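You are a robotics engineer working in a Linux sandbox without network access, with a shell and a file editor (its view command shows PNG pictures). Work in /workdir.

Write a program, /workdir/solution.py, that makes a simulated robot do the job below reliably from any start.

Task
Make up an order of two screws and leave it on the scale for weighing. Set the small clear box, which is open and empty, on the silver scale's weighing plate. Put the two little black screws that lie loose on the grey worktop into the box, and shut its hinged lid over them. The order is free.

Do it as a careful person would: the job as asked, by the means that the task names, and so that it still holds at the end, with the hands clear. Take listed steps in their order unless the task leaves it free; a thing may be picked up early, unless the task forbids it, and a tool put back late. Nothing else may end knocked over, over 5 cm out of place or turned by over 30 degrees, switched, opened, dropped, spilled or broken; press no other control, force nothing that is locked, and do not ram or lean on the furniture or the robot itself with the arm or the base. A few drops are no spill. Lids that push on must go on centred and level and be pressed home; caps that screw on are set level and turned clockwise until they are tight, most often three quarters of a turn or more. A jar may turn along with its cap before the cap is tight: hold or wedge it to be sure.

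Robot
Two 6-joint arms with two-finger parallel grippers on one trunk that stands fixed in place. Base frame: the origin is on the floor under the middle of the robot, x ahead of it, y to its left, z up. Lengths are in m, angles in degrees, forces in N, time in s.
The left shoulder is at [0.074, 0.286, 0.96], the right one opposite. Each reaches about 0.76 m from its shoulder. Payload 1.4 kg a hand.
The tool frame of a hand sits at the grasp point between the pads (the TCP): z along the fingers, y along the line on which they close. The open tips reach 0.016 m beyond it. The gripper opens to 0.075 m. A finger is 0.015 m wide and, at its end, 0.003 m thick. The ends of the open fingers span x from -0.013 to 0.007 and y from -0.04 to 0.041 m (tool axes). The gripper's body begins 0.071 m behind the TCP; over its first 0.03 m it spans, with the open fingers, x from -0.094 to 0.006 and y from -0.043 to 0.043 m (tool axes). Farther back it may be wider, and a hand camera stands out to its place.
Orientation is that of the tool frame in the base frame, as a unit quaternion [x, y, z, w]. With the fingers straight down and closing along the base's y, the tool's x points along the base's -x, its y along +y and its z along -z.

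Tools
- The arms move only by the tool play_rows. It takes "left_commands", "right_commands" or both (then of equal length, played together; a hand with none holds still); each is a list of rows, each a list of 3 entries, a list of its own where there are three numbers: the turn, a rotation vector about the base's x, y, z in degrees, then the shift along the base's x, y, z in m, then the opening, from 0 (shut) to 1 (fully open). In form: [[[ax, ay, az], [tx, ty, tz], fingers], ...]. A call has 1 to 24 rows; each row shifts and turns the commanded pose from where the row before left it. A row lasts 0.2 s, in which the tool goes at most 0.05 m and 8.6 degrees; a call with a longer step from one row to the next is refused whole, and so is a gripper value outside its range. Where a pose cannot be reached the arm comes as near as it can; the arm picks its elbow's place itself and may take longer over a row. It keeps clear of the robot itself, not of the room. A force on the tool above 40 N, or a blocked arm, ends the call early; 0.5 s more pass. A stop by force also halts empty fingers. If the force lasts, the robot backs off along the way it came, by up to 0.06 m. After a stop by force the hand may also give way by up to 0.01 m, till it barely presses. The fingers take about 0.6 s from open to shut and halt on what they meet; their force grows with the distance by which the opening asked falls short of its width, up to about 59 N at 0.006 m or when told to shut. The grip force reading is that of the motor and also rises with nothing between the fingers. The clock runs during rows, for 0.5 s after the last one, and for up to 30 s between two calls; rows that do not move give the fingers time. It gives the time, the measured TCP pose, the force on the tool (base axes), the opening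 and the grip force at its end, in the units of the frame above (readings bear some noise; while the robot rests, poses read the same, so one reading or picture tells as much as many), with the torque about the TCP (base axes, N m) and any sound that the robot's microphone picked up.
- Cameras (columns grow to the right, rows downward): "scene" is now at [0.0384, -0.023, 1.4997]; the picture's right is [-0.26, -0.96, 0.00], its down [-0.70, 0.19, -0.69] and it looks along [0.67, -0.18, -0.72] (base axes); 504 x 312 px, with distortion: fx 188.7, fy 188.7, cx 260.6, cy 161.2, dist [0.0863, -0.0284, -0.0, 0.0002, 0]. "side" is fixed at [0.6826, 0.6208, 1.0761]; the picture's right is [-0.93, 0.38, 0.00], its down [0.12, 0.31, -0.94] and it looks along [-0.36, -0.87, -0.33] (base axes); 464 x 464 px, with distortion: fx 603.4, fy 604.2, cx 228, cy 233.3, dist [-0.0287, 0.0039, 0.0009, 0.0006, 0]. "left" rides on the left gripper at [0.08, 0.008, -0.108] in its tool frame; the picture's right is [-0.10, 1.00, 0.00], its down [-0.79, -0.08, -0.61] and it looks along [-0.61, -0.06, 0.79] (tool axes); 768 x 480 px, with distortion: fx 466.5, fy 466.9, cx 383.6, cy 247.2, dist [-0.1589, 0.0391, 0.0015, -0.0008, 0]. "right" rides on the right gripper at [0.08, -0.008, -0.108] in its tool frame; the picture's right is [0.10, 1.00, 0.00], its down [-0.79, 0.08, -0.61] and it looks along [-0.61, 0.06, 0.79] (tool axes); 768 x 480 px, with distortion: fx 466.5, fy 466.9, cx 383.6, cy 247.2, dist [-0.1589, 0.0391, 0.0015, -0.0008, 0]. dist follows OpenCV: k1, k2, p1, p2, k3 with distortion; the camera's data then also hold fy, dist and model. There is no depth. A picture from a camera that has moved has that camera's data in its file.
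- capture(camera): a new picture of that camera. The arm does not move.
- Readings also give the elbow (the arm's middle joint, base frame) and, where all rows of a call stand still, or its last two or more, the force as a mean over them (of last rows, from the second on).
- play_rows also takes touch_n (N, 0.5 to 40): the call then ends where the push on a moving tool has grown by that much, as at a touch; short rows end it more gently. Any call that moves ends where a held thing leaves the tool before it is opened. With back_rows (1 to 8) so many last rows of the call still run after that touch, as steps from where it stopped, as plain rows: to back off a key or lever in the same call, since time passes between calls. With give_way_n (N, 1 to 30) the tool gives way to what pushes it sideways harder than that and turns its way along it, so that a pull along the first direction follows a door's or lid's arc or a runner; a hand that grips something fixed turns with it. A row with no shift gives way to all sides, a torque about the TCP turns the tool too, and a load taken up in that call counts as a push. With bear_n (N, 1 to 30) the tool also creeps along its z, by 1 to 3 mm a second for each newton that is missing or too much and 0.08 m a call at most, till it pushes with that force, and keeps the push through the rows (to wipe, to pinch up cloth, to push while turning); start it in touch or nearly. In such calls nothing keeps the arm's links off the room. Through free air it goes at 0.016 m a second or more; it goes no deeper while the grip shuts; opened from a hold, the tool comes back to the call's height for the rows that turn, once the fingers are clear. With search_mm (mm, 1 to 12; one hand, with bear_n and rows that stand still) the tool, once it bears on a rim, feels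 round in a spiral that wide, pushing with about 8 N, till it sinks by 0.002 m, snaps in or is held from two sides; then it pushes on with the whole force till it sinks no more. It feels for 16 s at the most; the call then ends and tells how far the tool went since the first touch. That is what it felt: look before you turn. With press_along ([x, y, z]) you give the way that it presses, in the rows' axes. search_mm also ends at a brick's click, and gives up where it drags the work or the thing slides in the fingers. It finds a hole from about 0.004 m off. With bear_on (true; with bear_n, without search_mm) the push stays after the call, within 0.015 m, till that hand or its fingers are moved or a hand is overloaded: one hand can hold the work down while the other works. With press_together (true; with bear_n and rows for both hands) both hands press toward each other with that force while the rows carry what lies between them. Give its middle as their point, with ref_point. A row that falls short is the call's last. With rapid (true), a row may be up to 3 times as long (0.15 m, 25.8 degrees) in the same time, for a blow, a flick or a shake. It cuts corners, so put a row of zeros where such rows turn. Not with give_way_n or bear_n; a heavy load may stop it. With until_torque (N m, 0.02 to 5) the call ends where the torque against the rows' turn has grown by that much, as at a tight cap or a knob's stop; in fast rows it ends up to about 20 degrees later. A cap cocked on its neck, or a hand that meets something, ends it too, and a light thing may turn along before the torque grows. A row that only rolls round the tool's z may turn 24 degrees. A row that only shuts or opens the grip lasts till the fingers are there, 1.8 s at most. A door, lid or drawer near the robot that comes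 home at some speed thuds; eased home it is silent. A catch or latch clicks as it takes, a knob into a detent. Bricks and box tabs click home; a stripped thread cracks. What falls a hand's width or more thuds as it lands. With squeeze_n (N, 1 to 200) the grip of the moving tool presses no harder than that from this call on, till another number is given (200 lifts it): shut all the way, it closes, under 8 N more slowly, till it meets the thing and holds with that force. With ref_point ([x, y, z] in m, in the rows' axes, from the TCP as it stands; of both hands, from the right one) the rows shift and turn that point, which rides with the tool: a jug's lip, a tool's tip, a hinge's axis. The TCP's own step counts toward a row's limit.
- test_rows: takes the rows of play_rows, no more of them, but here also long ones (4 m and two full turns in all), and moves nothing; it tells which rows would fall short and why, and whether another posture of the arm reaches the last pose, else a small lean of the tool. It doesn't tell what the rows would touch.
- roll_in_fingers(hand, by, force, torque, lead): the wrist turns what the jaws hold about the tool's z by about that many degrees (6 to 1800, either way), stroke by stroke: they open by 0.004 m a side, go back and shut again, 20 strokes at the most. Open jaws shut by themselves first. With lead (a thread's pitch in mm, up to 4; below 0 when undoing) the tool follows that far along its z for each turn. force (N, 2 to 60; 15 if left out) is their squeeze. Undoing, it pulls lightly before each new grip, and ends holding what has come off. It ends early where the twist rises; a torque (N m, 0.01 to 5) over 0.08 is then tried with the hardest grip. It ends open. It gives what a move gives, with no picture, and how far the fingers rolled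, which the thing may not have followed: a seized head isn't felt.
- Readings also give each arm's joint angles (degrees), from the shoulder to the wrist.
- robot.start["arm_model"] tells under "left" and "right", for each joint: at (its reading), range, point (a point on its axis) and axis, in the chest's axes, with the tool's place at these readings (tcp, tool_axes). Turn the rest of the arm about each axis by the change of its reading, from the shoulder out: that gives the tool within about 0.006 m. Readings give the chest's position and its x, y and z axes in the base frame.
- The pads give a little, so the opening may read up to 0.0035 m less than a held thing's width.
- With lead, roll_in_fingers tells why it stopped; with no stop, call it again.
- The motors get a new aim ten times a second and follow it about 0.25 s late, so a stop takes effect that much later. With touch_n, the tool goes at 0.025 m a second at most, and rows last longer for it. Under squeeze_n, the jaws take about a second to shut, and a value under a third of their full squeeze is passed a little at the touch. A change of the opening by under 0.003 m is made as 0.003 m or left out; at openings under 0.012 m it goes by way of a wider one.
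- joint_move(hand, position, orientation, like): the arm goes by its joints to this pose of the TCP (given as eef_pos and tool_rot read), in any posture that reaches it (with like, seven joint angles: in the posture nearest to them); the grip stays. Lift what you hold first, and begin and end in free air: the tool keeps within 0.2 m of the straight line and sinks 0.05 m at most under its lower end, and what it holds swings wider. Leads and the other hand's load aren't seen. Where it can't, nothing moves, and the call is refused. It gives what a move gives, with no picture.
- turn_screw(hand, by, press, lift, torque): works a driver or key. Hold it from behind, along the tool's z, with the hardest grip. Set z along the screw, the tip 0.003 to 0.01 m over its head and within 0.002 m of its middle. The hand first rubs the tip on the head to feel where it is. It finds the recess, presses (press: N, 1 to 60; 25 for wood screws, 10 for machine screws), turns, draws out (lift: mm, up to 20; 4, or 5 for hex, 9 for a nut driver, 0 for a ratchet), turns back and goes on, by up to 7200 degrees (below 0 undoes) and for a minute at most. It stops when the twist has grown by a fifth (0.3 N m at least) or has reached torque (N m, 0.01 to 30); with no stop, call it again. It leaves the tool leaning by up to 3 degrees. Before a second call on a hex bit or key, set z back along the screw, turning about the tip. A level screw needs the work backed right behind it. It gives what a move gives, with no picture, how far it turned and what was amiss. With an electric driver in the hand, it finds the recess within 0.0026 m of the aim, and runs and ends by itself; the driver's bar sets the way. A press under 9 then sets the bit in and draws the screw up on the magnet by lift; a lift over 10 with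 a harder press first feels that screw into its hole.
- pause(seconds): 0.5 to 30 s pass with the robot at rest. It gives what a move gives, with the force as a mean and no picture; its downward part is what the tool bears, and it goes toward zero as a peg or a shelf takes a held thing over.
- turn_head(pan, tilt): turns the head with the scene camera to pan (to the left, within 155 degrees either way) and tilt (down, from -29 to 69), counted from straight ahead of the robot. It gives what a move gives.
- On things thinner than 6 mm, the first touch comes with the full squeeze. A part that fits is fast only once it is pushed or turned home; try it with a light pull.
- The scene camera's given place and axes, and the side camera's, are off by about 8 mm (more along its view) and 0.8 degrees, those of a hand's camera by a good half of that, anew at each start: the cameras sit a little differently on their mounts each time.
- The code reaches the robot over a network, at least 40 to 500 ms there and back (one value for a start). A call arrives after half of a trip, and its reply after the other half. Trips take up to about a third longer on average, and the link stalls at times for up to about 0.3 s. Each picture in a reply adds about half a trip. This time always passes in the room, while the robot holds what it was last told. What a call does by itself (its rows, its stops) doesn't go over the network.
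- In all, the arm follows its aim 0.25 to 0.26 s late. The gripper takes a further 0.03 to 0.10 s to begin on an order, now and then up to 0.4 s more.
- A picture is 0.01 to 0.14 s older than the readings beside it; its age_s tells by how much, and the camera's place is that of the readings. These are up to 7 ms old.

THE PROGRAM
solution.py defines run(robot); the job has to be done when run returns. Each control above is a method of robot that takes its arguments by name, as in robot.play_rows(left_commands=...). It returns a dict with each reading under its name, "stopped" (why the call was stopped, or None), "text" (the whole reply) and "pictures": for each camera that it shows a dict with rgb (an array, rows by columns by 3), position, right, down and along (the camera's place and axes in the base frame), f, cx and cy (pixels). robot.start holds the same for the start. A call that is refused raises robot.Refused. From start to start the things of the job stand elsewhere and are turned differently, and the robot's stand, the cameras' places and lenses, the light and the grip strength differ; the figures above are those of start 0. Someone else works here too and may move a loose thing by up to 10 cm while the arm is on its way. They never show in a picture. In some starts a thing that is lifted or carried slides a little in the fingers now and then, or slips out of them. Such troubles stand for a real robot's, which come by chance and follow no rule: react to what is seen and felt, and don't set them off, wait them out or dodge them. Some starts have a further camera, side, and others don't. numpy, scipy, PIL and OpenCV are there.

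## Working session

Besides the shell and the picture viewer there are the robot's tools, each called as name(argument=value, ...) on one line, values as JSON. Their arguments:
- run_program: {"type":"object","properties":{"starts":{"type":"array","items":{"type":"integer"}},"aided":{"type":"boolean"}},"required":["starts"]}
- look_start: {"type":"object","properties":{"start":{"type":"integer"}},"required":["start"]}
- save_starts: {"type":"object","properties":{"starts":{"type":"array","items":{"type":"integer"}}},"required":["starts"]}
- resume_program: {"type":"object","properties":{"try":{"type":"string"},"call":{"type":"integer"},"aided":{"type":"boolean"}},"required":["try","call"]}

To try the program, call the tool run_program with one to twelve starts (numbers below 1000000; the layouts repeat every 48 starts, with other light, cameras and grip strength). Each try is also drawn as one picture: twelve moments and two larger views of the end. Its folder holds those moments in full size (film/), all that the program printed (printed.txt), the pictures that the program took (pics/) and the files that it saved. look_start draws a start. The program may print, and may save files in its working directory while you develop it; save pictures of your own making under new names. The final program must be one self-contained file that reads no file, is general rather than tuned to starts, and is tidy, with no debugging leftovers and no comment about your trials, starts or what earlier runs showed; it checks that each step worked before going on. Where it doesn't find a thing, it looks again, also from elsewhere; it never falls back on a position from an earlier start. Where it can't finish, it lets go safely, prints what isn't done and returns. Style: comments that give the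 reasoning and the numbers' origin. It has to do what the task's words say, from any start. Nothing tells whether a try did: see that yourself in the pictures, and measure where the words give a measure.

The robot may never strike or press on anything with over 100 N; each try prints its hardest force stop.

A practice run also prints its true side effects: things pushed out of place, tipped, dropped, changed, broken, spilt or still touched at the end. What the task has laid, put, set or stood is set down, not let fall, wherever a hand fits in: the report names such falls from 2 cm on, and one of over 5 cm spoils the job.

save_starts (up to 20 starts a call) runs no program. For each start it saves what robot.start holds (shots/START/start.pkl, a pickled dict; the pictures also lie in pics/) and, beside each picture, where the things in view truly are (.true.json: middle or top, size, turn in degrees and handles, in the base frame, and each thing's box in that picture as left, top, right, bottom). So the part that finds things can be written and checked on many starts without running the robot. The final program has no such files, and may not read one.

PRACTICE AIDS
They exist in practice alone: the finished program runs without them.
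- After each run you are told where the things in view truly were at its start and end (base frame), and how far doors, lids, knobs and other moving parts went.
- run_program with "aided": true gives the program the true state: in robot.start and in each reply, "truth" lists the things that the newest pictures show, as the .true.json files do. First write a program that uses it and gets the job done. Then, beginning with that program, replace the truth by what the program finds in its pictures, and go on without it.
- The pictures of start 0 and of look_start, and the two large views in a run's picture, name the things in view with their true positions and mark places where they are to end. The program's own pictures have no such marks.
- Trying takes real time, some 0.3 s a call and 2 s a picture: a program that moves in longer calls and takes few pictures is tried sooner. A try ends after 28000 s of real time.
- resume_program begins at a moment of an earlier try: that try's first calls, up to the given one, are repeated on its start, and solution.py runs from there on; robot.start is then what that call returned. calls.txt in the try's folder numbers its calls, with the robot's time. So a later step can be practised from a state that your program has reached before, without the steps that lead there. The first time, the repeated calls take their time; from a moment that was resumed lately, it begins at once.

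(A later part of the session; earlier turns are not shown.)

```bash
cd /workdir && wc -l src/*.py && cat src/d_arm.py
```

```text
  161 src/a_base.py
  251 src/b_map.py
  302 src/c_find.py
  225 src/d_arm.py
  164 src/e_plan.py
  409 src/f_job.py
   59 src/z_tap.py
 1571 total


FULL_GAP = 0.075
TAB_REACH, TAB_HEIGHTS = 0.015, TOP + np.array([0.057, 0.154, 0.252])
FRICTION = np.array([0.22, 0.0, 0.1, 0.3, 0.25, 0.25])
# Tool axes: x, y beyond the pad's face, z.
FINGER_HULL = np.array([(6, 2.5, 16), (-5, 2.5, 16), (6, 4.7, 4), (-16, 4, 5), (6, 6.7, -8), (-24, 6, -7),
                        (6, 11, -20), (-42, 9, -15), (6, 19, -34), (-65, 14, -32), (8, 27, -48), (8, 27, -66),
                        (-100, 20, -55)]) * 1e-3
# Tool axes: x, y, z, radius.
BODY_HULL = np.array([(x, y, z, 0) for x in (-100, 6) for y in (-45, 45) for z in (-70, -110)]
                     + [(88, 0, -117, 25)]) * 1e-3


class Stuck(Exception):
    """The job can't go on."""


class Setback(Exception):
    """A step went wrong; the job takes stock and tries again."""


class Pose(NamedTuple):
    """Where the fingertips are, how the hand stands (see attitude) and how far it is open."""
    tip: np.ndarray
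    heading: float
    lean: float
    bank: float = 0.0
    gap: float = FULL_GAP

    @property
    def tool(self):
        return attitude(self.heading, self.lean, self.bank)

    def shifted(self, by):
        return self._replace(tip=self.tip + by)

    def raised(self, by):
        return self.shifted(by * UP)

    def backed(self, by):
        return self.shifted(-by * self.tool[:, 2])

    def steps_to(self, goal, pace, turn_pace=7.0):
        """Evenly spaced poses from this one (left out) to the goal, all with the goal's gap."""
        turned = norm(turn_of(goal.tool @ self.tool.T))
        count = int(max(norm(goal.tip - self.tip) / pace, turned / turn_pace)) + 1
        return [Pose(*(a + (b - a) * (k + 1) / count for a, b in zip(self[:4], goal)), goal.gap) for k in range(count)]


def block_distance(points, middle, half):
    return (np.abs(points - middle) - half).max(-1)


class Room:
    """What the arms must keep clear of: the worktop, the scale, the cabinet and the box."""

    def __init__(self):
        self.scale = self.cabinet = self.box = None
        self.lid = LID_OPEN

    def height_over(self, points, mind_box):
        spare = points[:, 2] - TOP
        if self.scale:
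            spare = np.minimum(spare, np.maximum(scale_distance(self.scale, points), points[:, 2] - PLATE))
        if self.box and mind_box:
            local, (_, out, high) = self.box.to_local(points), lid_point(self.lid, LID_WIDTH)
            tray = block_distance(local, 0, [*BOX_HALF, BOX_HEIGHT])
            lid = block_distance(local, [0, (out + HINGE[1]) / 2, 0], [BOX_HALF[0], abs(out - HINGE[1]) / 2, high])
            spare = np.minimum(spare, np.minimum(tray, lid) - 0.001)
        return spare

    def before_cabinet(self, points, radii=0.0):
        if self.cabinet is None:
            return np.ones(len(points))
        face = -self.cabinet.to_local(points)[:, 0] - radii
        from_tab = np.abs(points[:, 2:] - TAB_HEIGHTS).min(1) - radii
        between_tabs = face - TAB_REACH * np.clip(1.6 - from_tab / 0.015, 0, 1)
        return np.maximum(face - TAB_REACH, np.minimum(between_tabs, 0.002))


class Arm:
    """Moves one hand's fingertips to true places, and takes its pictures."""

    def __init__(self, robot, name, room):
        self.robot, self.name, self.room, self.reply = robot, name, room, robot.start
        self.side = 1 if name == "left" else -1
        self.kinematics = Kinematics(robot.start["arm_model"][name], np.array(robot.start["chest position"]))
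        self.calibration = Calibration(self.kinematics, robot.start["pictures"][name], *self.reading())
        self.shoulder = self.kinematics.points[0]
        self.aim = self.reading()
        self.lag_errors = np.zeros((2, 6))
        self.offset = np.zeros(3)
        self.load = np.zeros((0, 3))
        self.pose = self.measured()
        self.parking = Pose(np.array([0.28, 0.30 * self.side, 0.96]), 0, 0)

    def reading(self):
        return (np.array(self.reply[self.name + "_eef_pos"]),
                Rotation.from_quat(self.reply[self.name + "_tool_rot"]).as_matrix())

    def gap(self):
        return self.reply[self.name + "_finger_gap"]

    def measured(self):
        """The hand's true pose, as far as readings and calibration tell it."""
        tcp, tool = self.calibration.true_pose(*self.reading())
        heading, bank, pitch = Rotation.from_matrix(tool * [-1, 1, -1]).as_euler("ZXY", degrees=True)
        return Pose(tcp + tool @ TIP + self.offset, heading, -pitch, bank, self.gap())

    def bearing(self, point):
        """The heading that points from the shoulder to this point."""
        return np.degrees(np.arctan2(*(point - self.shoulder)[1::-1]))

    def joints_for(self, pose):
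        return self.calibration.joints_for(pose.tip - self.offset - pose.tool @ TIP, pose.tool)

    def spare(self, pose, mind_box=True, grace=0.0):
        """How much room a pose leaves: over the things below, before the cabinet, and in the joints' ranges."""
        tool, joints = pose.tool, self.joints_for(pose)
        finger = FINGER_HULL + [0, pose.gap / 2, 0]
        local = np.r_[finger, finger * [1, -1, 1], BODY_HULL[:, :3]] - TIP
        radii = np.r_[np.zeros(2 * len(finger)), BODY_HULL[:, 3]] + 0.04 * np.linalg.norm(local, axis=1)
        wrist = pose.tip + tool @ (self.kinematics.tool.T @ (self.kinematics.wrist - self.kinematics.tcp) - TIP)
        motor = wrist - 0.07 * self.kinematics.links(joints)[4][0] @ self.kinematics.axes[4]
        points = np.r_[np.r_[local, self.load] @ tool.T + pose.tip, [wrist, motor]]
        radii = np.r_[radii, np.zeros(len(self.load)), 0.05, 0.052]
        limits = np.r_[joints - self.kinematics.range[:, 0], self.kinematics.range[:, 1] - joints]
        return np.array([(self.room.height_over(points + grace * UP, mind_box) - radii).min(),
                         self.room.before_cabinet(points, radii).min(),
                         0.001 * min(limits.min(), (joints[2] - 25) / 2, 3 * (joints[2] - 22))])

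    def strain(self, *poses, mind_box=False):
        """A cost: nothing with 10 mm and 10 degrees to spare, and steeply more once there is too little."""
        spare = np.min([self.spare(pose, mind_box, grace=0.01) for pose in poses], axis=0) / 0.01
        return float(np.sum(3 * np.clip(1 - spare, 0, None) ** 2 + 30 * np.clip(-spare, 0, None)))

    def lag_limits(self, joints):
        """How far each joint's aim must lie under or over its reading before the joint moves."""
        friction = FRICTION + 0.075 * np.abs(self.kinematics.weight_moments(joints))
        return np.sort([-friction, friction] + self.lag_errors, axis=0)

    def follow(self, goals, pace=0.03, push=0.0, **options):
        """Take the hand through these poses in straight lines."""
        kinematics = self.kinematics
        joints = kinematics.inverse(*self.reading())
        lag = kinematics.inverse(*self.aim) - joints
        rows, last = [], self.measured()
        for goal in goals:
            for pose in last.steps_to(goal, pace):
                wanted = self.joints_for(pose)
                limits = self.lag_limits(wanted)
                lag, joints = np.clip(lag + 6 * (wanted - joints), *limits), wanted
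                rows += self.rows_to(*kinematics.forward(joints + lag), pose.gap)
            last = goal
        self.pose = last
        self.play(rows, **options)
        trailing = joints + lag - kinematics.inverse(*self.reading())
        if not push:
            self.lag_errors += 0.4 * (lag == limits) * np.clip(trailing - limits, -0.6, 0.6)

    def rows_to(self, tcp, tool, gap):
        shift, rotation = tcp - self.aim[0], turn_of(tool @ self.aim[1].T)
        count = int(max(norm(shift) / 0.049, norm(rotation) / 8.5)) + 1
        self.aim = tcp, tool
        return [[(rotation / count).tolist(), (shift / count).tolist(), float(np.clip(gap / FULL_GAP, 0, 1))]] * count

    def play(self, rows, **options):
        for first in range(0, len(rows), 24):
            self.reply = self.robot.play_rows(**{self.name + "_commands": rows[first:first + 24]}, **options)
            if self.reply["stopped"]:
                self.aim = self.reading()
                self.pose = self.measured()._replace(gap=self.pose.gap)
                raise Setback(self.reply["stopped"])

    def settle(self, goal, within=0.0015, pace=0.01):
        """Go to a pose near by, and correct till the fingertips rest within that distance of it."""
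        for _ in range(5):
            self.follow([goal], pace)
            if norm(self.measured().tip - goal.tip) < within:
                break

    def cleared(self, pose, needed):
        """The pose, moved up or back till it has the room needed."""
        for _ in range(40):
            short = self.spare(pose) < needed
            if short[0]:
                pose = pose.raised(0.003)
            elif short[1]:
                pose = pose.shifted(-0.003 * self.room.cabinet.axes[:, 0])
            elif short[2] and self.joints_for(pose)[2] < 45:
                pose = pose.shifted(-0.003 * ahead(self.bearing(pose.tip)))
            else:
                break
        return pose

    def travel(self, goal, pace=0.03):
        """Go straight to the goal, but bend the way wherever it would come too near to something."""
        start = self.measured()
        needed = np.minimum(np.minimum(self.spare(start), self.spare(goal)) - 0.001, [0.015, 0.015, 0.005])
        self.follow([self.cleared(pose, needed) for pose in start.steps_to(goal, 0.02)], pace)

    def rise(self, height):
        """Lift the hand straight up, or back where a drawer's tab is over it. Short lifts can stick, so check."""
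        start = self.measured()._replace(gap=self.pose.gap)
        if start.tip[2] < height:
            needed = [-1, min(self.spare(start)[1], 0.003) - 0.001, -1]
            way = [self.cleared(pose, needed) for pose in start.steps_to(start.raised(height - start.tip[2]), 0.012)]
            self.follow(way, 0.02)
            if self.measured().tip[2] < height - 0.005:
                self.settle(way[-1], 0.005)

    def grip(self, gap, **options):
        """Open or shut the fingers. A thing that settles between them may end the call; the gap tells the outcome."""
        self.pose = self.pose._replace(gap=gap)
        with suppress(Setback):
            self.play(self.rows_to(*self.aim, gap), **options)

    def holds(self, width):
        """Whether a thing of that width is between the fingers; the pads give by up to 2 mm, and most on hard things."""
        pressing = self.reply[self.name + "_finger_force"] > 2 or self.gap() > self.pose.gap + 0.002
        return pressing and max(0.0008, 0.85 * width - 0.0005) < self.gap() < width + 0.0025

    def picture(self):
        return self.robot.capture(camera=self.name)["pictures"][self.name]
```

```bash
cd /workdir && cat src/f_job.py
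```

```text
# Left hand's fingertips, heading, lean and gap; the right hand's are mirrored.
SURVEY = [((0.33, 0.20, 0.96), 0, -5, 0.075), ((0.42, 0.22, 0.92), 0, 15, 0.03), ((0.40, 0.12, 0.93), -15, 0, 0.01)]
LOOKOUTS = [np.array([x, y, TOP]) for x in (0.40, 0.53, 0.66) for y in (-0.24, -0.08, 0.08, 0.24)]
SURE_SCALE = 0.3
SURE_BOX = 0.45
SAME_BOX = 0.35
SURE_SCREW = 0.87
SCREWS = 2
SCREW_LENGTH, SCREW_HEAD = 0.011, 0.0053
FLOOR = 0.003
MOST_STEPS = 30
LID_ANGLES = range(0, 151, 10)


class Hold(NamedTuple):
    """Where the thing in the hand was taken, and its width between the fingers."""
    grip: Pose
    width: float


def feasible(plan, what, trouble=Stuck):
    if plan.cost >= TOO_COSTLY:
        raise trouble(f"{what} is out of reach")
    return plan


class Job:
    def __init__(self, robot):
        self.robot, self.room = robot, Room()
        self.arms = [Arm(robot, name, self.room) for name in ("right", "left")]
        self.map = WorktopMap([arm.calibration for arm in self.arms])
        self.expected_box = np.array([0.53, -0.15, TOP])
        self.expected_screw = LOOKOUTS[4]
        self.held = None
        self.loose, self.inside = [], []
        self.surveys = self.lifted = self.released = self.misses = self.folds = 0
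        self.filled = self.shut = False

    def work(self):
        for _ in range(MOST_STEPS):
            try:
                if self.room.scale is None:
                    self.survey()
                elif self.room.box is None:
                    self.seek_box()
                elif not self.box_on_plate() or self.lid_out_of_reach():
                    self.set_box_on_plate()
                elif not self.filled:
                    self.fill_box()
                elif not self.shut:
                    self.shut_lid()
                else:
                    return
            except Setback as setback:
                note('SETBACK', setback, truth=True)
                self.withdraw()
        raise Stuck("too many steps went wrong")

    def box_on_plate(self):
        room = self.room
        return bool(room.scale and room.box and room.box.point[2] == PLATE and on_pan(room.scale, room.box, 0))

    def lid_out_of_reach(self):
        return not self.shut and plan_fold(self.arms, self.room.box).cost > 2 * SECOND_CARRY

    def left_to_do(self):
        steps = {"set the box on the scale": self.box_on_plate(), "put both screws in": self.filled,
                 "shut the lid": self.shut}
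        return [step for step, done in steps.items() if not done]

    # Moving and looking

    def park(self, arm):
        if norm(arm.pose.tip - arm.parking.tip) > 0.01:
            arm.travel(arm.parking._replace(gap=arm.pose.gap), 0.04)

    def bring(self, arm, pose):
        """Take one hand to a pose, with the other out of its way, and look from there."""
        if arm is not self.arm:
            self.park(self.arm)
        self.arm = arm
        arm.travel(pose, 0.035)
        return self.look()

    def look(self, touching=False):
        arm = self.arm
        view = View(arm.picture(), arm.calibration, arm.gap(), touching)
        self.map.add(view)
        arm.offset = np.zeros(3)
        if view.matches >= 40:
            arm.offset = view.place + view.axes @ arm.calibration.tip_seen - arm.measured().tip
        note('look', arm.name[0], view.matches, arm.offset * 1000, truth=True)
        if scale_is_missing(view, self.room.scale):
            self.room.scale = None
            raise Setback("the scale isn't where it was")
        self.room.cabinet = self.room.cabinet or find_cabinet(self.map.views, self.room.scale)
        return view

    def withdraw(self):
        """Put back whatever the hand holds, and lift it clear."""
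        arm = self.arm
        for _ in range(3):
            try:
                if self.held and arm.holds(self.held.width):
                    arm.travel(self.held.grip.raised(0.015), 0.02)
                    arm.follow([self.held.grip.raised(-0.002)], 0.006, push=True)
                self.let_go()
                return
            except Setback:
                continue

    def let_go(self):
        """Open just enough to free a screw or the box's wall (wider, the fingers would jam in the box), and rise."""
        arm = self.arm
        if arm.pose.gap < 0.01:
            arm.grip(max(arm.gap() + (0.005 if arm.gap() < 0.02 else 0.009), 0.012), squeeze_n=200)
        self.held, arm.load = None, np.zeros((0, 3))
        arm.rise(PLATE + 0.04)

    def lookouts(self, spots):
        """Pictures of these spots in turn, each from both arms where they can see it."""
        for spot in spots:
            for arm in sorted(self.arms, key=lambda arm: norm(arm.shoulder - spot)):
                heading = arm.bearing(spot)
                poses = (Pose(spot - back * ahead(heading), heading, lean, gap=0.012).backed(0.13)
                         for back, lean in ((0.03, 0), (0.03, 15), (0.03, 30), (0.06, 35), (0.10, 35)))
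                pose = next((pose for pose in poses if arm.strain(pose) < 1), None)
                if pose and spot[1] * arm.side > -0.15:
                    yield self.bring(arm, pose)

    def search_from(self, point):
        return self.lookouts([point] + sorted(LOOKOUTS, key=lambda spot: norm(spot - point)))

    # Finding the things

    def survey(self):
        views, room = [], self.room
        elsewhere = np.array([-0.02, -0.03, 0.02]) * (self.surveys % 3)
        self.surveys += 1
        self.park(self.arms[1])
        if room.cabinet:
            self.park(self.arms[0])
        for arm in self.arms:
            self.arm, shots = arm, []
            for tip, heading, lean, gap in SURVEY:
                arm.follow([Pose((tip + elsewhere) * [1, arm.side, 1], heading * arm.side, lean, gap=gap)], 0.045)
                shots.append((arm.picture(), arm.calibration, arm.gap()))
            quality = measure_fingertips([View(*shot) for shot in shots])
            note('tips', round(quality, 2))
            views += [View(*shot) for shot in shots]
            self.park(arm)
        self.map.begin(views)
        scale = find_scale(views)
        if scale.score < SURE_SCALE:
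            raise Setback("the scale wasn't seen")
        room.scale, room.cabinet, room.box, self.loose = scale, find_cabinet(views, scale), None, []
        self.spot_box(views[:3])
        for view in views:
            self.spot_loose_screws(view)
        note([v.matches for v in views], 'scale', room.scale, 'cab', room.cabinet, 'box', room.box, 'scr', *self.loose)

    def spot_box(self, views):
        """Look for the box anywhere in these pictures, on the worktop or on the scale."""
        room = self.room
        corners = room.scale.to_world(rectangle(SCALE_HALF, 0))[:, :2]
        found = find_box(views, WORK_LOW, WORK_HIGH, TOP, angle=room.lid)
        found = [box for box in found if scale_distance(room.scale, box.point) > 0 < room.before_cabinet(box.point[None])[0]]
        if all(box.score < SURE_BOX for box in found):
            found = find_box(views, corners.min(0), corners.max(0), PLATE, angle=room.lid)
            found = [box for box in found if scale_distance(room.scale, box.point) < 0]
        note('spot_box', *found[:2])
        if found and found[0].score >= SURE_BOX:
            room.box = found[0]

    def seek_box(self):
        for view in self.search_from(self.expected_box):
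            self.spot_box([view])
            if self.room.box:
                return
        raise Stuck("the box wasn't found")

    def check_box(self, view, reach=0.015, lids=None):
        """Measure the box anew from close by, and note the screws that show in it."""
        room = self.room
        self.expected_box = room.box.point
        box, lid = refind_box([view], room.box, reach, lids or (room.lid,))
        note('box', box, lid)
        if box.score < SAME_BOX:
            room.box = None
            raise Setback("the box isn't where it was")
        room.box, room.lid = box, lid
        self.count_screws(view)
        return box

    def count_screws(self, view):
        """Walls and glare may hide a screw but never add one, so the largest count stands."""
        box = self.room.box
        if self.lifted:
            seen = spot_screws(view, box.point[2] + FLOOR, lambda points: (np.abs(box.to_local(points)[:, :2]) < BOX_HALF).all(1))
            note('inside', *seen)
            if len(seen) >= len(self.inside):
                self.inside = [box.to_local(screw.point) for screw in seen[:self.lifted]]

    def spot_loose_screws(self, view, near=None):
        """Note the sure screws on the worktop and the scale; give the one near a known place, even if it is faint."""
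        room = self.room
        speckled = cv2.blur(view.worktop.astype(np.float32), (50, 50))

        def beside_box(points):
            return room.box is None or block_distance(room.box.to_local(points)[:, :2], 0, BOX_HALF) > 0.001

        def on_worktop(points):
            cells = (points[:, :2] - GRID_POINTS[0, 0, :2]) / GRID
            return ((sample(speckled, cells) > 0.2) & (room.before_cabinet(points) > 0) & beside_box(points)
                    & ~hidden_by_scale(view, room.scale, points, 0.0))

        def on_scale(points):
            panel = block_distance(room.scale.to_local(points)[:, :2], [-0.086, -0.017], [0.0125, 0.048])
            return (scale_distance(room.scale, points) < -0.002) & (panel > 0.002) & beside_box(points)

        seen = spot_screws(view, TOP, on_worktop) + (spot_screws(view, PLATE, on_scale) if self.lifted else [])
        for screw in seen:
            same = [s for s in self.loose if norm(s.point - screw.point) < 0.015]
            if screw.score >= max([SURE_SCREW] + [s.score for s in same]):
                self.loose = [s for s in self.loose if s not in same] + [screw]
        return next((screw for screw in seen if near and norm(screw.point - near.point) < 0.025), None)

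    # The box

    def set_box_on_plate(self):
        room = self.room
        stand = feasible(plan_stand(self.arms, room.scale, room.box), "the box").goal
        plan = plan_carry(plan_grips(self.arms, room.box), room.box, stand)
        arm = plan.arm
        note('stand', stand, 'carry', plan)
        box = self.check_box(self.bring(arm, plan.pose.backed(0.035)))
        _, _, grip, width = feasible(plan_carry(plan_grips([arm], box), box, stand), "the box", Setback)
        arm.settle(grip.backed(0.015), 0.002)
        before, box = box, self.check_box(self.look(), 0.006)
        grip = carried(grip, before, box)
        arm.settle(grip, 0.002)
        note(arm, 'down', grip)
        arm.grip(0.0, squeeze_n=200 if width == WALL else 15)
        note(arm, 'shut', grip)
        if not arm.holds(width):
            raise Setback("the box isn't gripped as meant")
        grip = grip._replace(tip=np.r_[grip.tip[:2], arm.measured().tip[2]], gap=0.0)
        self.held = Hold(grip, width)
        corners = np.r_[rectangle(BOX_HALF, 0), [lid_point(room.lid, LID_WIDTH, s * BOX_HALF[0]) for s in (-1, 1)]]
        room.box, arm.load = None, (box.to_world(corners) - grip.tip) @ grip.tool
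        down = carried(grip, box, stand)
        try:
            arm.rise(grip.tip[2] + PLATE + 0.012 - box.point[2])
            arm.travel(down.raised(0.015), 0.025)
            self.look()
            note(arm, 'over pan', down)
            arm.follow([down.raised(-0.004)], 0.006, push=True)
            note(arm, 'down', down)
        finally:
            self.expected_box = np.r_[arm.measured().tip[:2], TOP]
        room.box = stand
        self.let_go()
        self.check_box(self.step_back(), 0.02)

    def step_back(self):
        """Look at what lies under the lifted fingertips; the camera sees it best from a little farther back."""
        pose = self.arm.pose
        return self.bring(self.arm, pose.shifted(-0.0008 * pose.lean * ahead(pose.heading)))

    # The screws

    def fill_box(self):
        if len(self.inside) < SCREWS and (self.released >= SCREWS or not self.loose):
            self.seek_screws()
        if len(self.inside) < SCREWS and self.loose:
            self.pick_screw(min(self.loose, key=lambda s: norm(s.point - self.arm.shoulder) - 5 * s.score))
            self.drop_screw()
        elif max(len(self.inside), self.released) >= SCREWS:
            self.filled = True
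        else:
            raise Stuck("a screw wasn't found")

    def seek_screws(self):
        """Look into the box along its length, then over the whole worktop, till a missing screw shows."""
        if self.lifted >= SCREWS:
            plan = feasible(plan_fold(self.arms, self.room.box), "the box")
            self.check_box(self.bring(plan.arm, plan.pose.backed(0.045)))
        views = self.search_from(self.expected_screw)
        while len(self.inside) < SCREWS and not self.loose and (view := next(views, None)):
            self.spot_loose_screws(view)
            self.count_screws(view)

    def refind_screw(self, view, screw):
        seen = self.spot_loose_screws(view, screw)
        note('seen', seen)
        self.forget(screw)
        if seen is None:
            raise Setback("the screw isn't where it was")
        self.forget(seen)
        self.loose.append(seen)
        return seen

    def forget(self, screw):
        self.loose = [other for other in self.loose if norm(other.point - screw.point) > 0.015]

    def land(self, grip):
        """Set the open fingertips down about a screw. Landings scatter by 1.2 mm, so hop till one is good."""
        arm, drift = self.arm, np.zeros(3)
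        for _ in range(6):
            aim = grip.shifted(-drift)
            arm.follow([aim.raised(0.006), aim.raised(-0.002)], 0.003, push=True)
            note('hop', (arm.measured().tip - grip.tip) @ turn([0, 0, grip.heading]) * 1000)
            if on_target(arm.measured(), grip):
                return
            drift += 0.5 * (arm.measured().tip - grip.tip) * [1, 1, 0]

    def pick_screw(self, screw):
        arms = [arm for arm in self.arms if plan_reach([arm], self.room.box.to_world([0, 0, 0.006]), 0.016).arm]
        plan = feasible(plan_screw(arms, screw, self.misses), "a screw")
        note('screw', screw, plan)
        arm, self.expected_screw = plan.arm, screw.point
        screw = self.refind_screw(self.bring(arm, plan.pose.backed(0.035)), screw)
        _, _, grip, endwise = again = plan_screw([arm], screw, self.misses)
        if again.cost > plan.cost + 2 or norm(turn_of(grip.tool @ plan.pose.tool.T)) > 25:
            raise Setback("the screw lies otherwise than it seemed")
        arm.follow([grip.backed(0.008).raised(0.004)], 0.008)
        for _ in range(3):
            self.land(grip)
            # Between the fingers the screw lies in shadow; if it doesn't show there, the earlier measure stands.
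            screw = self.spot_loose_screws(self.look(touching=True), screw) or screw
            grip = screw_grip(screw, grip.heading, grip.lean, endwise)
            note('miss', (arm.measured().tip - grip.tip) @ turn([0, 0, grip.heading]) * 1000)
            if on_target(arm.measured(), grip):
                break
        width = SCREW_LENGTH if endwise else SCREW_HEAD
        arm.grip(0.0075 if endwise else 0.0042, squeeze_n=4 if endwise else 200)
        note(arm, 'shut', grip)
        if not arm.holds(width):
            self.misses += 1
            raise Setback("the screw isn't gripped as meant")
        self.forget(screw)
        self.lifted, self.misses = self.lifted + 1, 0
        self.held = Hold(grip._replace(gap=arm.pose.gap), width)

    def drop_screw(self):
        arm, room = self.arm, self.room
        along = max((0.012, -0.012), key=lambda x: min([abs(x - other[0]) for other in self.inside] + [1])) if self.inside else (0.012, -0.012)[self.released % 2]
        try:
            arm.rise(self.held.grip.tip[2] + 0.024)
            drop = feasible(plan_reach([arm], room.box.to_world([along, 0, 0.006]), arm.pose.gap), "the box").pose
            arm.travel(drop.raised(0.032).shifted(-0.015 * ahead(drop.heading)), 0.025)
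            box = self.check_box(self.look())
            drop = drop._replace(tip=box.to_world([along, 0, 0.006]) - 0.005 * ahead(drop.heading))
            arm.settle(drop.raised(0.014))
            arm.follow([drop], 0.005)
            note(arm, 'in', drop)
        finally:
            self.expected_screw = np.r_[arm.measured().tip[:2], TOP]
        if not arm.holds(self.held.width):
            raise Setback("the screw has left the fingers")
        self.released += 1
        self.let_go()
        self.check_box(self.step_back())

    # The lid

    def shut_lid(self):
        room = self.room
        plan = feasible(plan_fold(self.arms, room.box), "the lid")
        arm = plan.arm
        note('fold', plan)
        box = self.check_box(self.bring(arm, plan.pose.backed(0.045)), lids=LID_ANGLES if self.folds else None)
        level = feasible(plan_fold([arm], box), "the lid", Setback).pose
        self.folds += 1
        arm.settle(level.raised(0.03), 0.002)
        arm.follow([level], 0.008, push=True)
        note(arm, 'down', level)
        arm.grip(0.06, squeeze_n=2)
        if room.lid > 110:
            arm.grip(0.04)
            note(arm, 'upright', level)
            room.box = box = slid(box)
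            arm.grip(0.06)
        clicked = False
        for gap in (0.062, 0.052, 0.044, 0.036, 0.028, 0.022, 0.017):
            arm.follow([fold_pose(level, box, gap)], 0.005, push=True)
            note(arm, f'fold {gap}', arm.pose)
            if clicked := "click" in arm.reply.get("heard", ""):
                break
        arm.follow([fold_pose(level, box, gap + 0.012).shifted(0.003 * (UP - box.axes[:, 1]))], 0.005, squeeze_n=200)
        arm.rise(PLATE + 0.05)
        self.check_box(self.bring(arm, level.backed(0.045)), lids=LID_ANGLES)
        self.shut = room.lid <= 10 and (clicked or self.folds > 1)


def run(robot):
    job = Job(robot)
    try:
        job.work()
    except (Stuck, robot.Refused) as trouble:
        print(f"Stopped, as {trouble}. Not done: {'; '.join(job.left_to_do())}.")
        with suppress(robot.Refused):
            job.withdraw()
    for arm in job.arms:
        with suppress(Setback, robot.Refused):
            job.park(arm)
```

```bash
cd /workdir && cat src/a_base.py src/e_plan.py src/z_tap.py build.py n.sh
```

```text
from contextlib import suppress
from itertools import product
from typing import NamedTuple

import cv2
import numpy as np
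from scipy.ndimage import map_coordinates
from scipy.optimize import minimize
from scipy.spatial.transform import Rotation

UP = np.array([0.0, 0.0, 1.0])
TOP = 0.78
TIP = np.array([0.006, 0.0, 0.016])
FINGER = np.array([[6, 10.9, -20], [6, 6.7, -8], [6, 4.7, 4], [6, 2.5, 16], [6, 0, 16],
                   [-5, 0, 16], [-15.7, 0, 5], [-24.1, 0, -7]]) * 1e-3


def turn(vector):
    """Rotation matrix of a rotation vector in degrees."""
    return cv2.Rodrigues(np.radians(np.asarray(vector, float)))[0]


def turn_of(matrix):
    """Rotation vector, in degrees, of a rotation matrix."""
    return Rotation.from_matrix(matrix).as_rotvec(degrees=True)


def norm(vector):
    return float(np.linalg.norm(vector))


def wrap(angle, period=360.0):
    return (angle + period / 2) % period - period / 2


def blur(image, sigma):
    return cv2.GaussianBlur(image, (0, 0), sigma)


def disc(radius):
    return cv2.getStructuringElement(cv2.MORPH_ELLIPSE, (2 * radius + 1,) * 2)


def cross(a, b):
    return np.array([a[1] * b[2] - a[2] * b[1], a[2] * b[0] - a[0] * b[2], a[0] * b[1] - a[1] * b[0]])


def angle_about(axis, a, b):
    """Angle that turns a into b about the axis."""
    a, b = a - axis * (a @ axis), b - axis * (b @ axis)
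    return np.degrees(np.arctan2(axis @ cross(a, b), a @ b))


def ahead(heading):
    return turn([0, 0, heading])[:, 0]


def attitude(heading, lean=0.0, bank=0.0):
    return turn([0, 0, heading]) @ turn([bank, 0, 0]) @ turn([0, -lean, 0]) @ np.diag([-1.0, 1.0, -1.0])


class Kinematics:
    """One arm's joints, from the robot's own arm model (its third entry is a dummy joint)."""

    JOINTS = [0, 1, 3, 4, 5, 6]

    def __init__(self, model, chest):
        self.at = np.array(model["at"])[self.JOINTS]
        self.range = np.array(model["range"])[self.JOINTS]
        self.points = np.array(model["point"])[self.JOINTS] + chest
        axes = np.array(model["axis"])[self.JOINTS]
        self.axes = axes / np.linalg.norm(axes, axis=1)[:, None]
        self.tcp = np.array(model["tcp"]) + chest
        self.tool = Rotation.from_matrix(np.array(model["tool_axes"]).T).as_matrix()
        roll_point, roll_axis = self.points[5], self.axes[5]
        self.wrist = roll_point + roll_axis * ((self.points[4] - roll_point) @ roll_axis)

    def links(self, joints):
        """How each link has moved from the model's posture, as (rotation, shift)."""
        rotation, shift, moves = np.eye(3), np.zeros(3), []
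        for point, axis, change in zip(self.points, self.axes, joints - self.at):
            step = turn(axis * change)
            shift, rotation = shift + rotation @ (point - step @ point), rotation @ step
            moves.append((rotation, shift))
        return moves

    def forward(self, joints):
        rotation, shift = self.links(joints)[-1]
        return rotation @ self.tcp + shift, rotation @ self.tool

    def inverse(self, tcp, tool):
        """Joint angles (elbow up) for a tool pose; beyond the arm's length, those of the stretched arm."""
        axes, points, pitch_axis = self.axes, self.points, self.axes[1]
        total = tool @ self.tool.T
        wrist = tcp + total @ (self.wrist - self.tcp)
        swing = angle_about(axes[0], self.wrist - points[0], wrist - points[0])
        back = turn(-swing * axes[0])
        wrist, total = back @ (wrist - points[0]) + points[0], back @ total
        roll_axis = total @ axes[5]
        yaw_axis = cross(pitch_axis, roll_axis) * np.sign(cross(pitch_axis, axes[5]) @ axes[4])
        pitch = angle_about(pitch_axis, axes[4], yaw_axis)
        pitched = turn(pitch * pitch_axis)
        yaw = angle_about(axes[4], axes[5], pitched.T @ roll_axis)
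        roll = angle_about(axes[5], axes[4], turn(-yaw * axes[4]) @ pitched.T @ total @ axes[4])
        spans = np.array([wrist - pitched @ (self.wrist - points[3]) - points[1],
                          points[2] - points[1], points[3] - points[2]])
        goal, upper, fore = spans - np.outer(spans @ pitch_axis, pitch_axis)
        cosine = (goal @ goal - upper @ upper - fore @ fore) / (2 * norm(upper) * norm(fore))
        bend = angle_about(pitch_axis, upper, fore)
        elbow = np.sign(bend) * np.degrees(np.arccos(np.clip(cosine, -1, 1))) - bend
        shoulder = angle_about(pitch_axis, upper + turn(elbow * pitch_axis) @ fore, goal)
        return self.at + [swing, shoulder, elbow, pitch - shoulder - elbow, yaw, roll]

    def weight_moments(self, joints):
        """Rough moments (N m) of the arm's own weight about its joints."""
        moves = self.links(joints)
        masses = [(2, 1.2, (self.points[2] + self.points[3]) / 2), (3, 0.8, self.points[4]),
                  (5, 0.9, self.wrist + 0.06 * self.tool[:, 2])]
        moments = np.zeros(6)
        for link, mass, centre in masses:
            centre = moves[link][0] @ centre + moves[link][1]
            for j in range(link + 1):
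                arm = centre - moves[j][0] @ self.points[j] - moves[j][1]
                axis = moves[j][0] @ self.axes[j]
                moments[j] += 9.8 * mass * (arm[0] * axis[1] - arm[1] * axis[0])
        return moments


class Calibration:
    """What lies between one arm's readings and the truth."""

    SPREAD = np.r_[[1.5, 1.0, 1.0, 2.5, 2.5, 2.5], [0.1, 0.1, 0.5, 0.5], [0.5] * 3, [0.0003, 0.0003, 0.0006]]

    def __init__(self, kinematics, picture, tcp, tool):
        self.kinematics = kinematics
        place, axes = camera_pose(picture)
        self.given_place, self.given_axes = tool.T @ (place - tcp), tool.T @ axes
        self.tip_seen = (TIP - self.given_place) @ self.given_axes
        self.errors = np.zeros(len(self.SPREAD))

    def slack(self, moments, errors):
        return errors[:6] + np.r_[0, errors[6:10], 0] * moments

    def mount(self, errors=None):
        errors = self.errors if errors is None else errors
        axes = self.given_axes @ turn(errors[10:13])
        return TIP - axes @ (self.tip_seen + errors[13:16]), axes

    def true_pose(self, tcp, tool):
        joints = self.kinematics.inverse(tcp, tool)
        return self.kinematics.forward(joints + self.slack(self.kinematics.weight_moments(joints), self.errors))

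    def joints_for(self, tcp, tool):
        """What the joints read when the tool truly has this pose."""
        joints = self.kinematics.inverse(tcp, tool)
        return joints - self.slack(self.kinematics.weight_moments(joints), self.errors)


def camera_pose(picture):
    axes = np.array([picture["right"], picture["down"], picture["along"]], float).T
    return np.array(picture["position"], float), Rotation.from_matrix(axes).as_matrix()


LEANS = {20: 0, 28: 0.1, 12: 0.1, 34: 0.4, 40: 0.9, 45: 1.6}
SCREW_LEANS = (5, 12, 20, 28, 34, 40, 45)
SCREW_TURNS = [(askew, True) for askew in range(-20, 21, 5)] + [(askew, False) for askew in range(-40, 41, 10)]
PAN_HALF = np.array([0.070, 0.070])
PINCH_HEIGHT = 0.006
WALL, LENGTH = 0.0018, 0.062
FOLD_BANK = 30
FOLD_SHIFT = np.array([0.0, 0.013, 0.0])
TOO_COSTLY = 25
SECOND_CARRY = 7


class Plan(NamedTuple):
    cost: float
    arm: Arm = None
    pose: Pose = None
    goal: object = None


def cheapest(plans, strain, limit=TOO_COSTLY):
    """The plan whose own cost and strain add up least; strains are only worked out while they can matter."""
    best = Plan(TOO_COSTLY)
    for plan in sorted(plans, key=lambda p: p.cost):
        if plan.cost >= limit:
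            break
        cost = plan.cost + strain(plan, limit - plan.cost)
        if cost < limit:
            best, limit = plan._replace(cost=cost), cost
    return best


def facing(arm, point, direction):
    """Of the two headings along a line, the one that points away from the shoulder."""
    return arm.bearing(point) + wrap(direction - arm.bearing(point), 180)


def working_strain(arm, pose, *more, mind_box=False):
    """The strain of working at a pose, and of the pose 35 mm back from which the hand looks at it."""
    return arm.strain(pose, pose.backed(0.035), *more, mind_box=mind_box)


def sideways(arm, pose):
    """A mild cost for a hand that is turned away from its arm's own plane."""
    return (wrap(pose.heading - arm.bearing(pose.tip)) / 90) ** 2


def carried(pose, box, stand):
    """The hand's pose when the box that it holds has gone to its new stand."""
    return pose._replace(tip=stand.to_world(box.to_local(pose.tip)), heading=pose.heading + wrap(stand.yaw - box.yaw))


def box_grips(arm, box):
    """The ways to hold the box: cost, where the fingertips go, heading, opening, and the width held."""
    along, across = facing(arm, box.point, box.yaw), facing(arm, box.point, box.yaw + 90)
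    for back in (0.003, 0.022):
        yield 40 * back, box.to_world([0, -BOX_HALF[1], PINCH_HEIGHT]) - back * ahead(along), along, 0.02, WALL
    for end in (-BOX_HALF[0], BOX_HALF[0]):
        yield 0.6, box.to_world([end, 0, PINCH_HEIGHT]) - 0.003 * ahead(across), across, 0.02, WALL
    for back in (0.003, 0.011, 0.018) if ahead(across) @ box.axes[:, 1] < 0 else (0.003,):
        yield 0.6 + 80 * back, box.to_world([0, 0, 0.003]) - back * ahead(across), across, FULL_GAP, LENGTH


def plan_grips(arms, box):
    """All grips on the box that an arm can reach; the goal of each is the width held."""
    plans = []
    for arm in arms:
        for (own_cost, tip, heading, gap, width), (lean, cost) in product(box_grips(arm, box), LEANS.items()):
            pose = Pose(tip, heading, lean, gap=gap)
            plans.append(Plan(own_cost + cost + sideways(arm, pose) + working_strain(arm, pose), arm, pose, width))
    return [plan for plan in plans if plan.cost < TOO_COSTLY]


def plan_carry(grips, box, stand, limit=TOO_COSTLY):
    """The best of these grips for setting the box down; the lean stays, as the box is to stay level."""
    def strain(plan, _):
        down = carried(plan.pose, box, stand)
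        return sideways(plan.arm, down) + working_strain(plan.arm, down)
    return cheapest(grips, strain, limit)


def plan_reach(arms, point, gap, heading=None):
    """Bring the fingertips to a point on the plate, as upright as the arm's length allows."""
    plans = [Plan(cost, arm, Pose(point, arm.bearing(point) if heading is None else facing(arm, point, heading), lean, gap=gap))
             for arm, (lean, cost) in product(arms, LEANS.items())]
    return cheapest(plans, lambda plan, _: working_strain(plan.arm, plan.pose))


def slid(box):
    """Where the box stands once the fingers have pushed its lid upright."""
    return Place(*box.to_world(FOLD_SHIFT), box.yaw)


def fold_pose(level, box, gap):
    """The hand rolled about the tip of the finger at the box's front wall, lifting the one behind the lid."""
    side = np.sign(level.tool[:, 1] @ box.axes[:, 1])
    pose = level._replace(bank=side * FOLD_BANK, gap=gap)
    front = box.to_world([box.to_local(level.tip)[0], -BOX_HALF[1] - 0.001, 0])
    return pose._replace(tip=front + side * pose.tool[:, 1] * gap / 2)


def plan_fold(arms, box, limit=TOO_COSTLY):
    """Take the box's front wall and the open lid's edge, 65 mm apart, between the fingers."""
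    middle = box.to_world([0, 0.0155, 0])
    plans = []
    for arm, (lean, cost) in product(arms, LEANS.items()):
        heading = facing(arm, middle, box.yaw)
        pose = Pose(middle - 0.002 * ahead(heading), heading, lean)
        plans.append(Plan(cost + (wrap(heading - arm.bearing(middle)) / 50) ** 2, arm, pose))

    def strain(plan, _):
        folding = fold_pose(plan.pose, slid(box), 0.045)
        return working_strain(plan.arm, plan.pose, folding, folding.raised(0.03))
    return cheapest(plans, strain, limit)


def on_pan(scale, box, margin):
    corners = scale.to_local(box.to_world(rectangle(BOX_HALF, 0))) - PAN_MIDDLE
    return bool((np.abs(corners[:, :2]) < PAN_HALF - margin).all())


def plan_stand(arms, scale, box):
    """Where on the pan the box should stand: near the middle, and so that all later steps can be reached."""
    grips, stands = plan_grips(arms, box), []
    least = min([TOO_COSTLY] + [grip.cost for grip in grips])
    for x, y in product((0, -0.012, -0.022, -0.03), (-0.028, -0.014, 0, 0.014, 0.028)):
        point = scale.to_world(PAN_MIDDLE + [x, y, 0])
        filling = sum(min(plan_reach([arm], point, 0.016).cost, 8) for arm in arms) / 2
        for stand in (Place(*point, yaw) for yaw in range(0, 360, 15)):
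            if on_pan(scale, stand, 0.008) and on_pan(scale, slid(stand), 0.008):
                off = norm((stand.point + slid(stand).point) / 2 - scale.to_world(PAN_MIDDLE))
                stands.append(Plan(least + filling + (off / 0.022) ** 2 + abs(wrap(stand.yaw - box.yaw)) / 200, goal=stand))

    def strain(plan, limit):
        folding = plan_fold(arms, plan.goal, limit).cost
        if box.point[2] == TOP:
            folding = min(folding, SECOND_CARRY)
        return folding + plan_carry(grips, box, plan.goal, limit + least - folding).cost - least
    return cheapest(stands, strain)


def screw_grip(screw, heading, lean, endwise):
    """The pose in which the pads' lowest part meets the screw's two ends, or else its head."""
    back = np.interp(lean, (5, 20, 45), (0.0053, 0.0031, 0.0016))
    point = screw.to_world([0 if endwise else -0.003, 0, 0])
    return Pose(point - back * ahead(heading), heading, lean, gap=0.024 if endwise else 0.02)


def on_target(pose, grip):
    """Whether the pads would meet the screw; the more the hand leans, the narrower they are at the screw's height."""
    miss = (pose.tip - grip.tip) @ turn([0, 0, grip.heading])
    return bool((np.abs(miss) < [np.interp(grip.lean, (5, 28), (0.002, 0.0009)), 0.0025, 0.004]).all())


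def plan_screw(arms, screw, misses=0):
    """Take a screw end to end if an arm can, with the fingers' flat ends as level as can be; else by its head."""
    plans = []
    for arm, lean, (askew, endwise) in product(arms, SCREW_LEANS, SCREW_TURNS):
        heading = facing(arm, screw.point, screw.yaw + askew + 90 * endwise)
        cost = (lean / 24) ** 2 + 3 * norm(screw.point - arm.shoulder)
        cost += (askew / 14) ** 2 * (1 + lean / 20) + misses if endwise else (askew / 25) ** 2 + 7
        plans.append(Plan(cost, arm, screw_grip(screw, heading, lean, endwise), endwise))
    return cheapest(plans, lambda plan, _: working_strain(plan.arm, plan.pose, mind_box=True))


import pickle, time, os
np.set_printoptions(precision=1, suppress=True, linewidth=200)
TAP = None
class Tap:
    """dev only: records calls; replays the first calls of an earlier try"""
    def __init__(self, robot, replay=None, upto=0):
        global TAP
        TAP = self; self.loud = False
        self.robot, self.log, self.old, self.upto = robot, [], replay, upto
        self.start = replay[0][2] if replay else robot.start
        self.log.append(('start', {}, self.start))
        self.Refused = robot.Refused if robot is not None else KeyError
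    def live(self): return len(self.log) > self.upto
    def __getattr__(self, name):
        def call(**kw):
            if not self.live():
                n, _, reply = self.old[len(self.log)]
                assert n == name, (len(self.log), n, name)
            else:
                if self.robot is None: raise EOFError('log ends')
                reply = getattr(self.robot, name)(**kw)
            self.log.append((name, kw, reply))
            if self.live() or self.loud:
                extra = [l for l in reply.get('text', '').split('\n') if 'sound' in l.lower() or 'heard' in l.lower()]
                if reply.get('stopped') or extra: out(f"#{len(self.log)-1} !!", reply.get('stopped') or '', *extra)
            return reply
        return call
    def save(self): pickle.dump(self.log, open('log.pkl', 'wb'))
def out(*a):
    if TAP.robot is None: print(*a)
    else: print(*a, file=open('notes.txt', 'a'))
def truth_line(tr):
    out = []
    for t in tr or []:
        if t['name'] == 'clear screw box': out.append(f"box {t['centre']} y{t['yaw']:.0f} t{t['tilt']}")
        if t['name'] == 'screw box lid': out.append(f"lid {t['now']}")
        if t['name'] == 'motor screw' and t['yaw'] not in (-70, -115): out.append(f"scr {t['centre']} y{t['yaw']:.0f}")
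    return ' | '.join(out)
def ps(p): return f'({p.point[0]:.4f},{p.point[1]:.4f},{p.yaw:.1f}; {p.score:.2f})'
def fmt(x):
    if isinstance(x, Place): return ps(x)
    if isinstance(x, Plan): return f"<{x.cost:.1f} {x.arm and x.arm.name} {fmt(x.pose)} {fmt(x.goal) if x.goal is not None else ''}>"
    if isinstance(x, Pose): return f"{(x.tip * 1000).round()} h{x.heading:.0f} l{x.lean:.0f} b{x.bank:.0f}"
    return str(x)
def note(*a, truth=False):
    if not (TAP.live() or TAP.loud): return
    if a and a[0] == 'SETBACK' and TAP.robot is not None: print(f'#{len(TAP.log)-1}', str(a[1])[:70])
    if a and isinstance(a[0], Arm):
        arm, r = a[0], a[0].reply; h = arm.name
        a = (a[1], (arm.measured().tip - (a[2].tip if len(a) > 2 else 0)) * 1000, 'F', r[h + '_contact_force'], 'gap', r[h + '_finger_gap'], r[h + '_finger_force'], *a[3:])
    out(f"#{len(TAP.log)-1}", *map(fmt, a), truth_line(TAP.log[-1][2].get('truth')) if truth else '')
def tell(robot, tag='', cam='side'):
    robot.capture(camera=cam); note(tag, truth=True)
def run(robot):
    tap = Tap(robot, pickle.load(open(f'/workdir/runs/{RESUME[0]}/log.pkl', 'rb')), RESUME[1]) if RESUME else Tap(robot)
    try: main(tap)
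    finally: tap.save()
import sys,glob
# build.py [final] | [exp file] [resume_try call]
a=sys.argv[1:]
parts=[open(f).read() for f in sorted(glob.glob('/workdir/src/[a-y]_*.py'))]
if a and a[0]=='final':
    open('/workdir/solution.py','w').write(''.join(parts)); sys.exit()
exp=open(a.pop(0)).read() if a and a[0].endswith('.py') else 'main = run\n'
res=(a[0],int(a[1])) if a else None
open('/workdir/solution.py','w').write(''.join(parts)+'\n\n'+exp+f'\nRESUME={res!r}\n'+open('/workdir/src/z_tap.py').read())
#!/bin/bash
# n.sh TRY PATTERN : short notes
for d in /workdir/runs/$1*; do echo "== $(basename $d)"; grep -E "$2" $d/notes.txt | sed 's/ F \[[^]]*\]//; s/  */ /g' | cut -c1-${3:-140}; done
```

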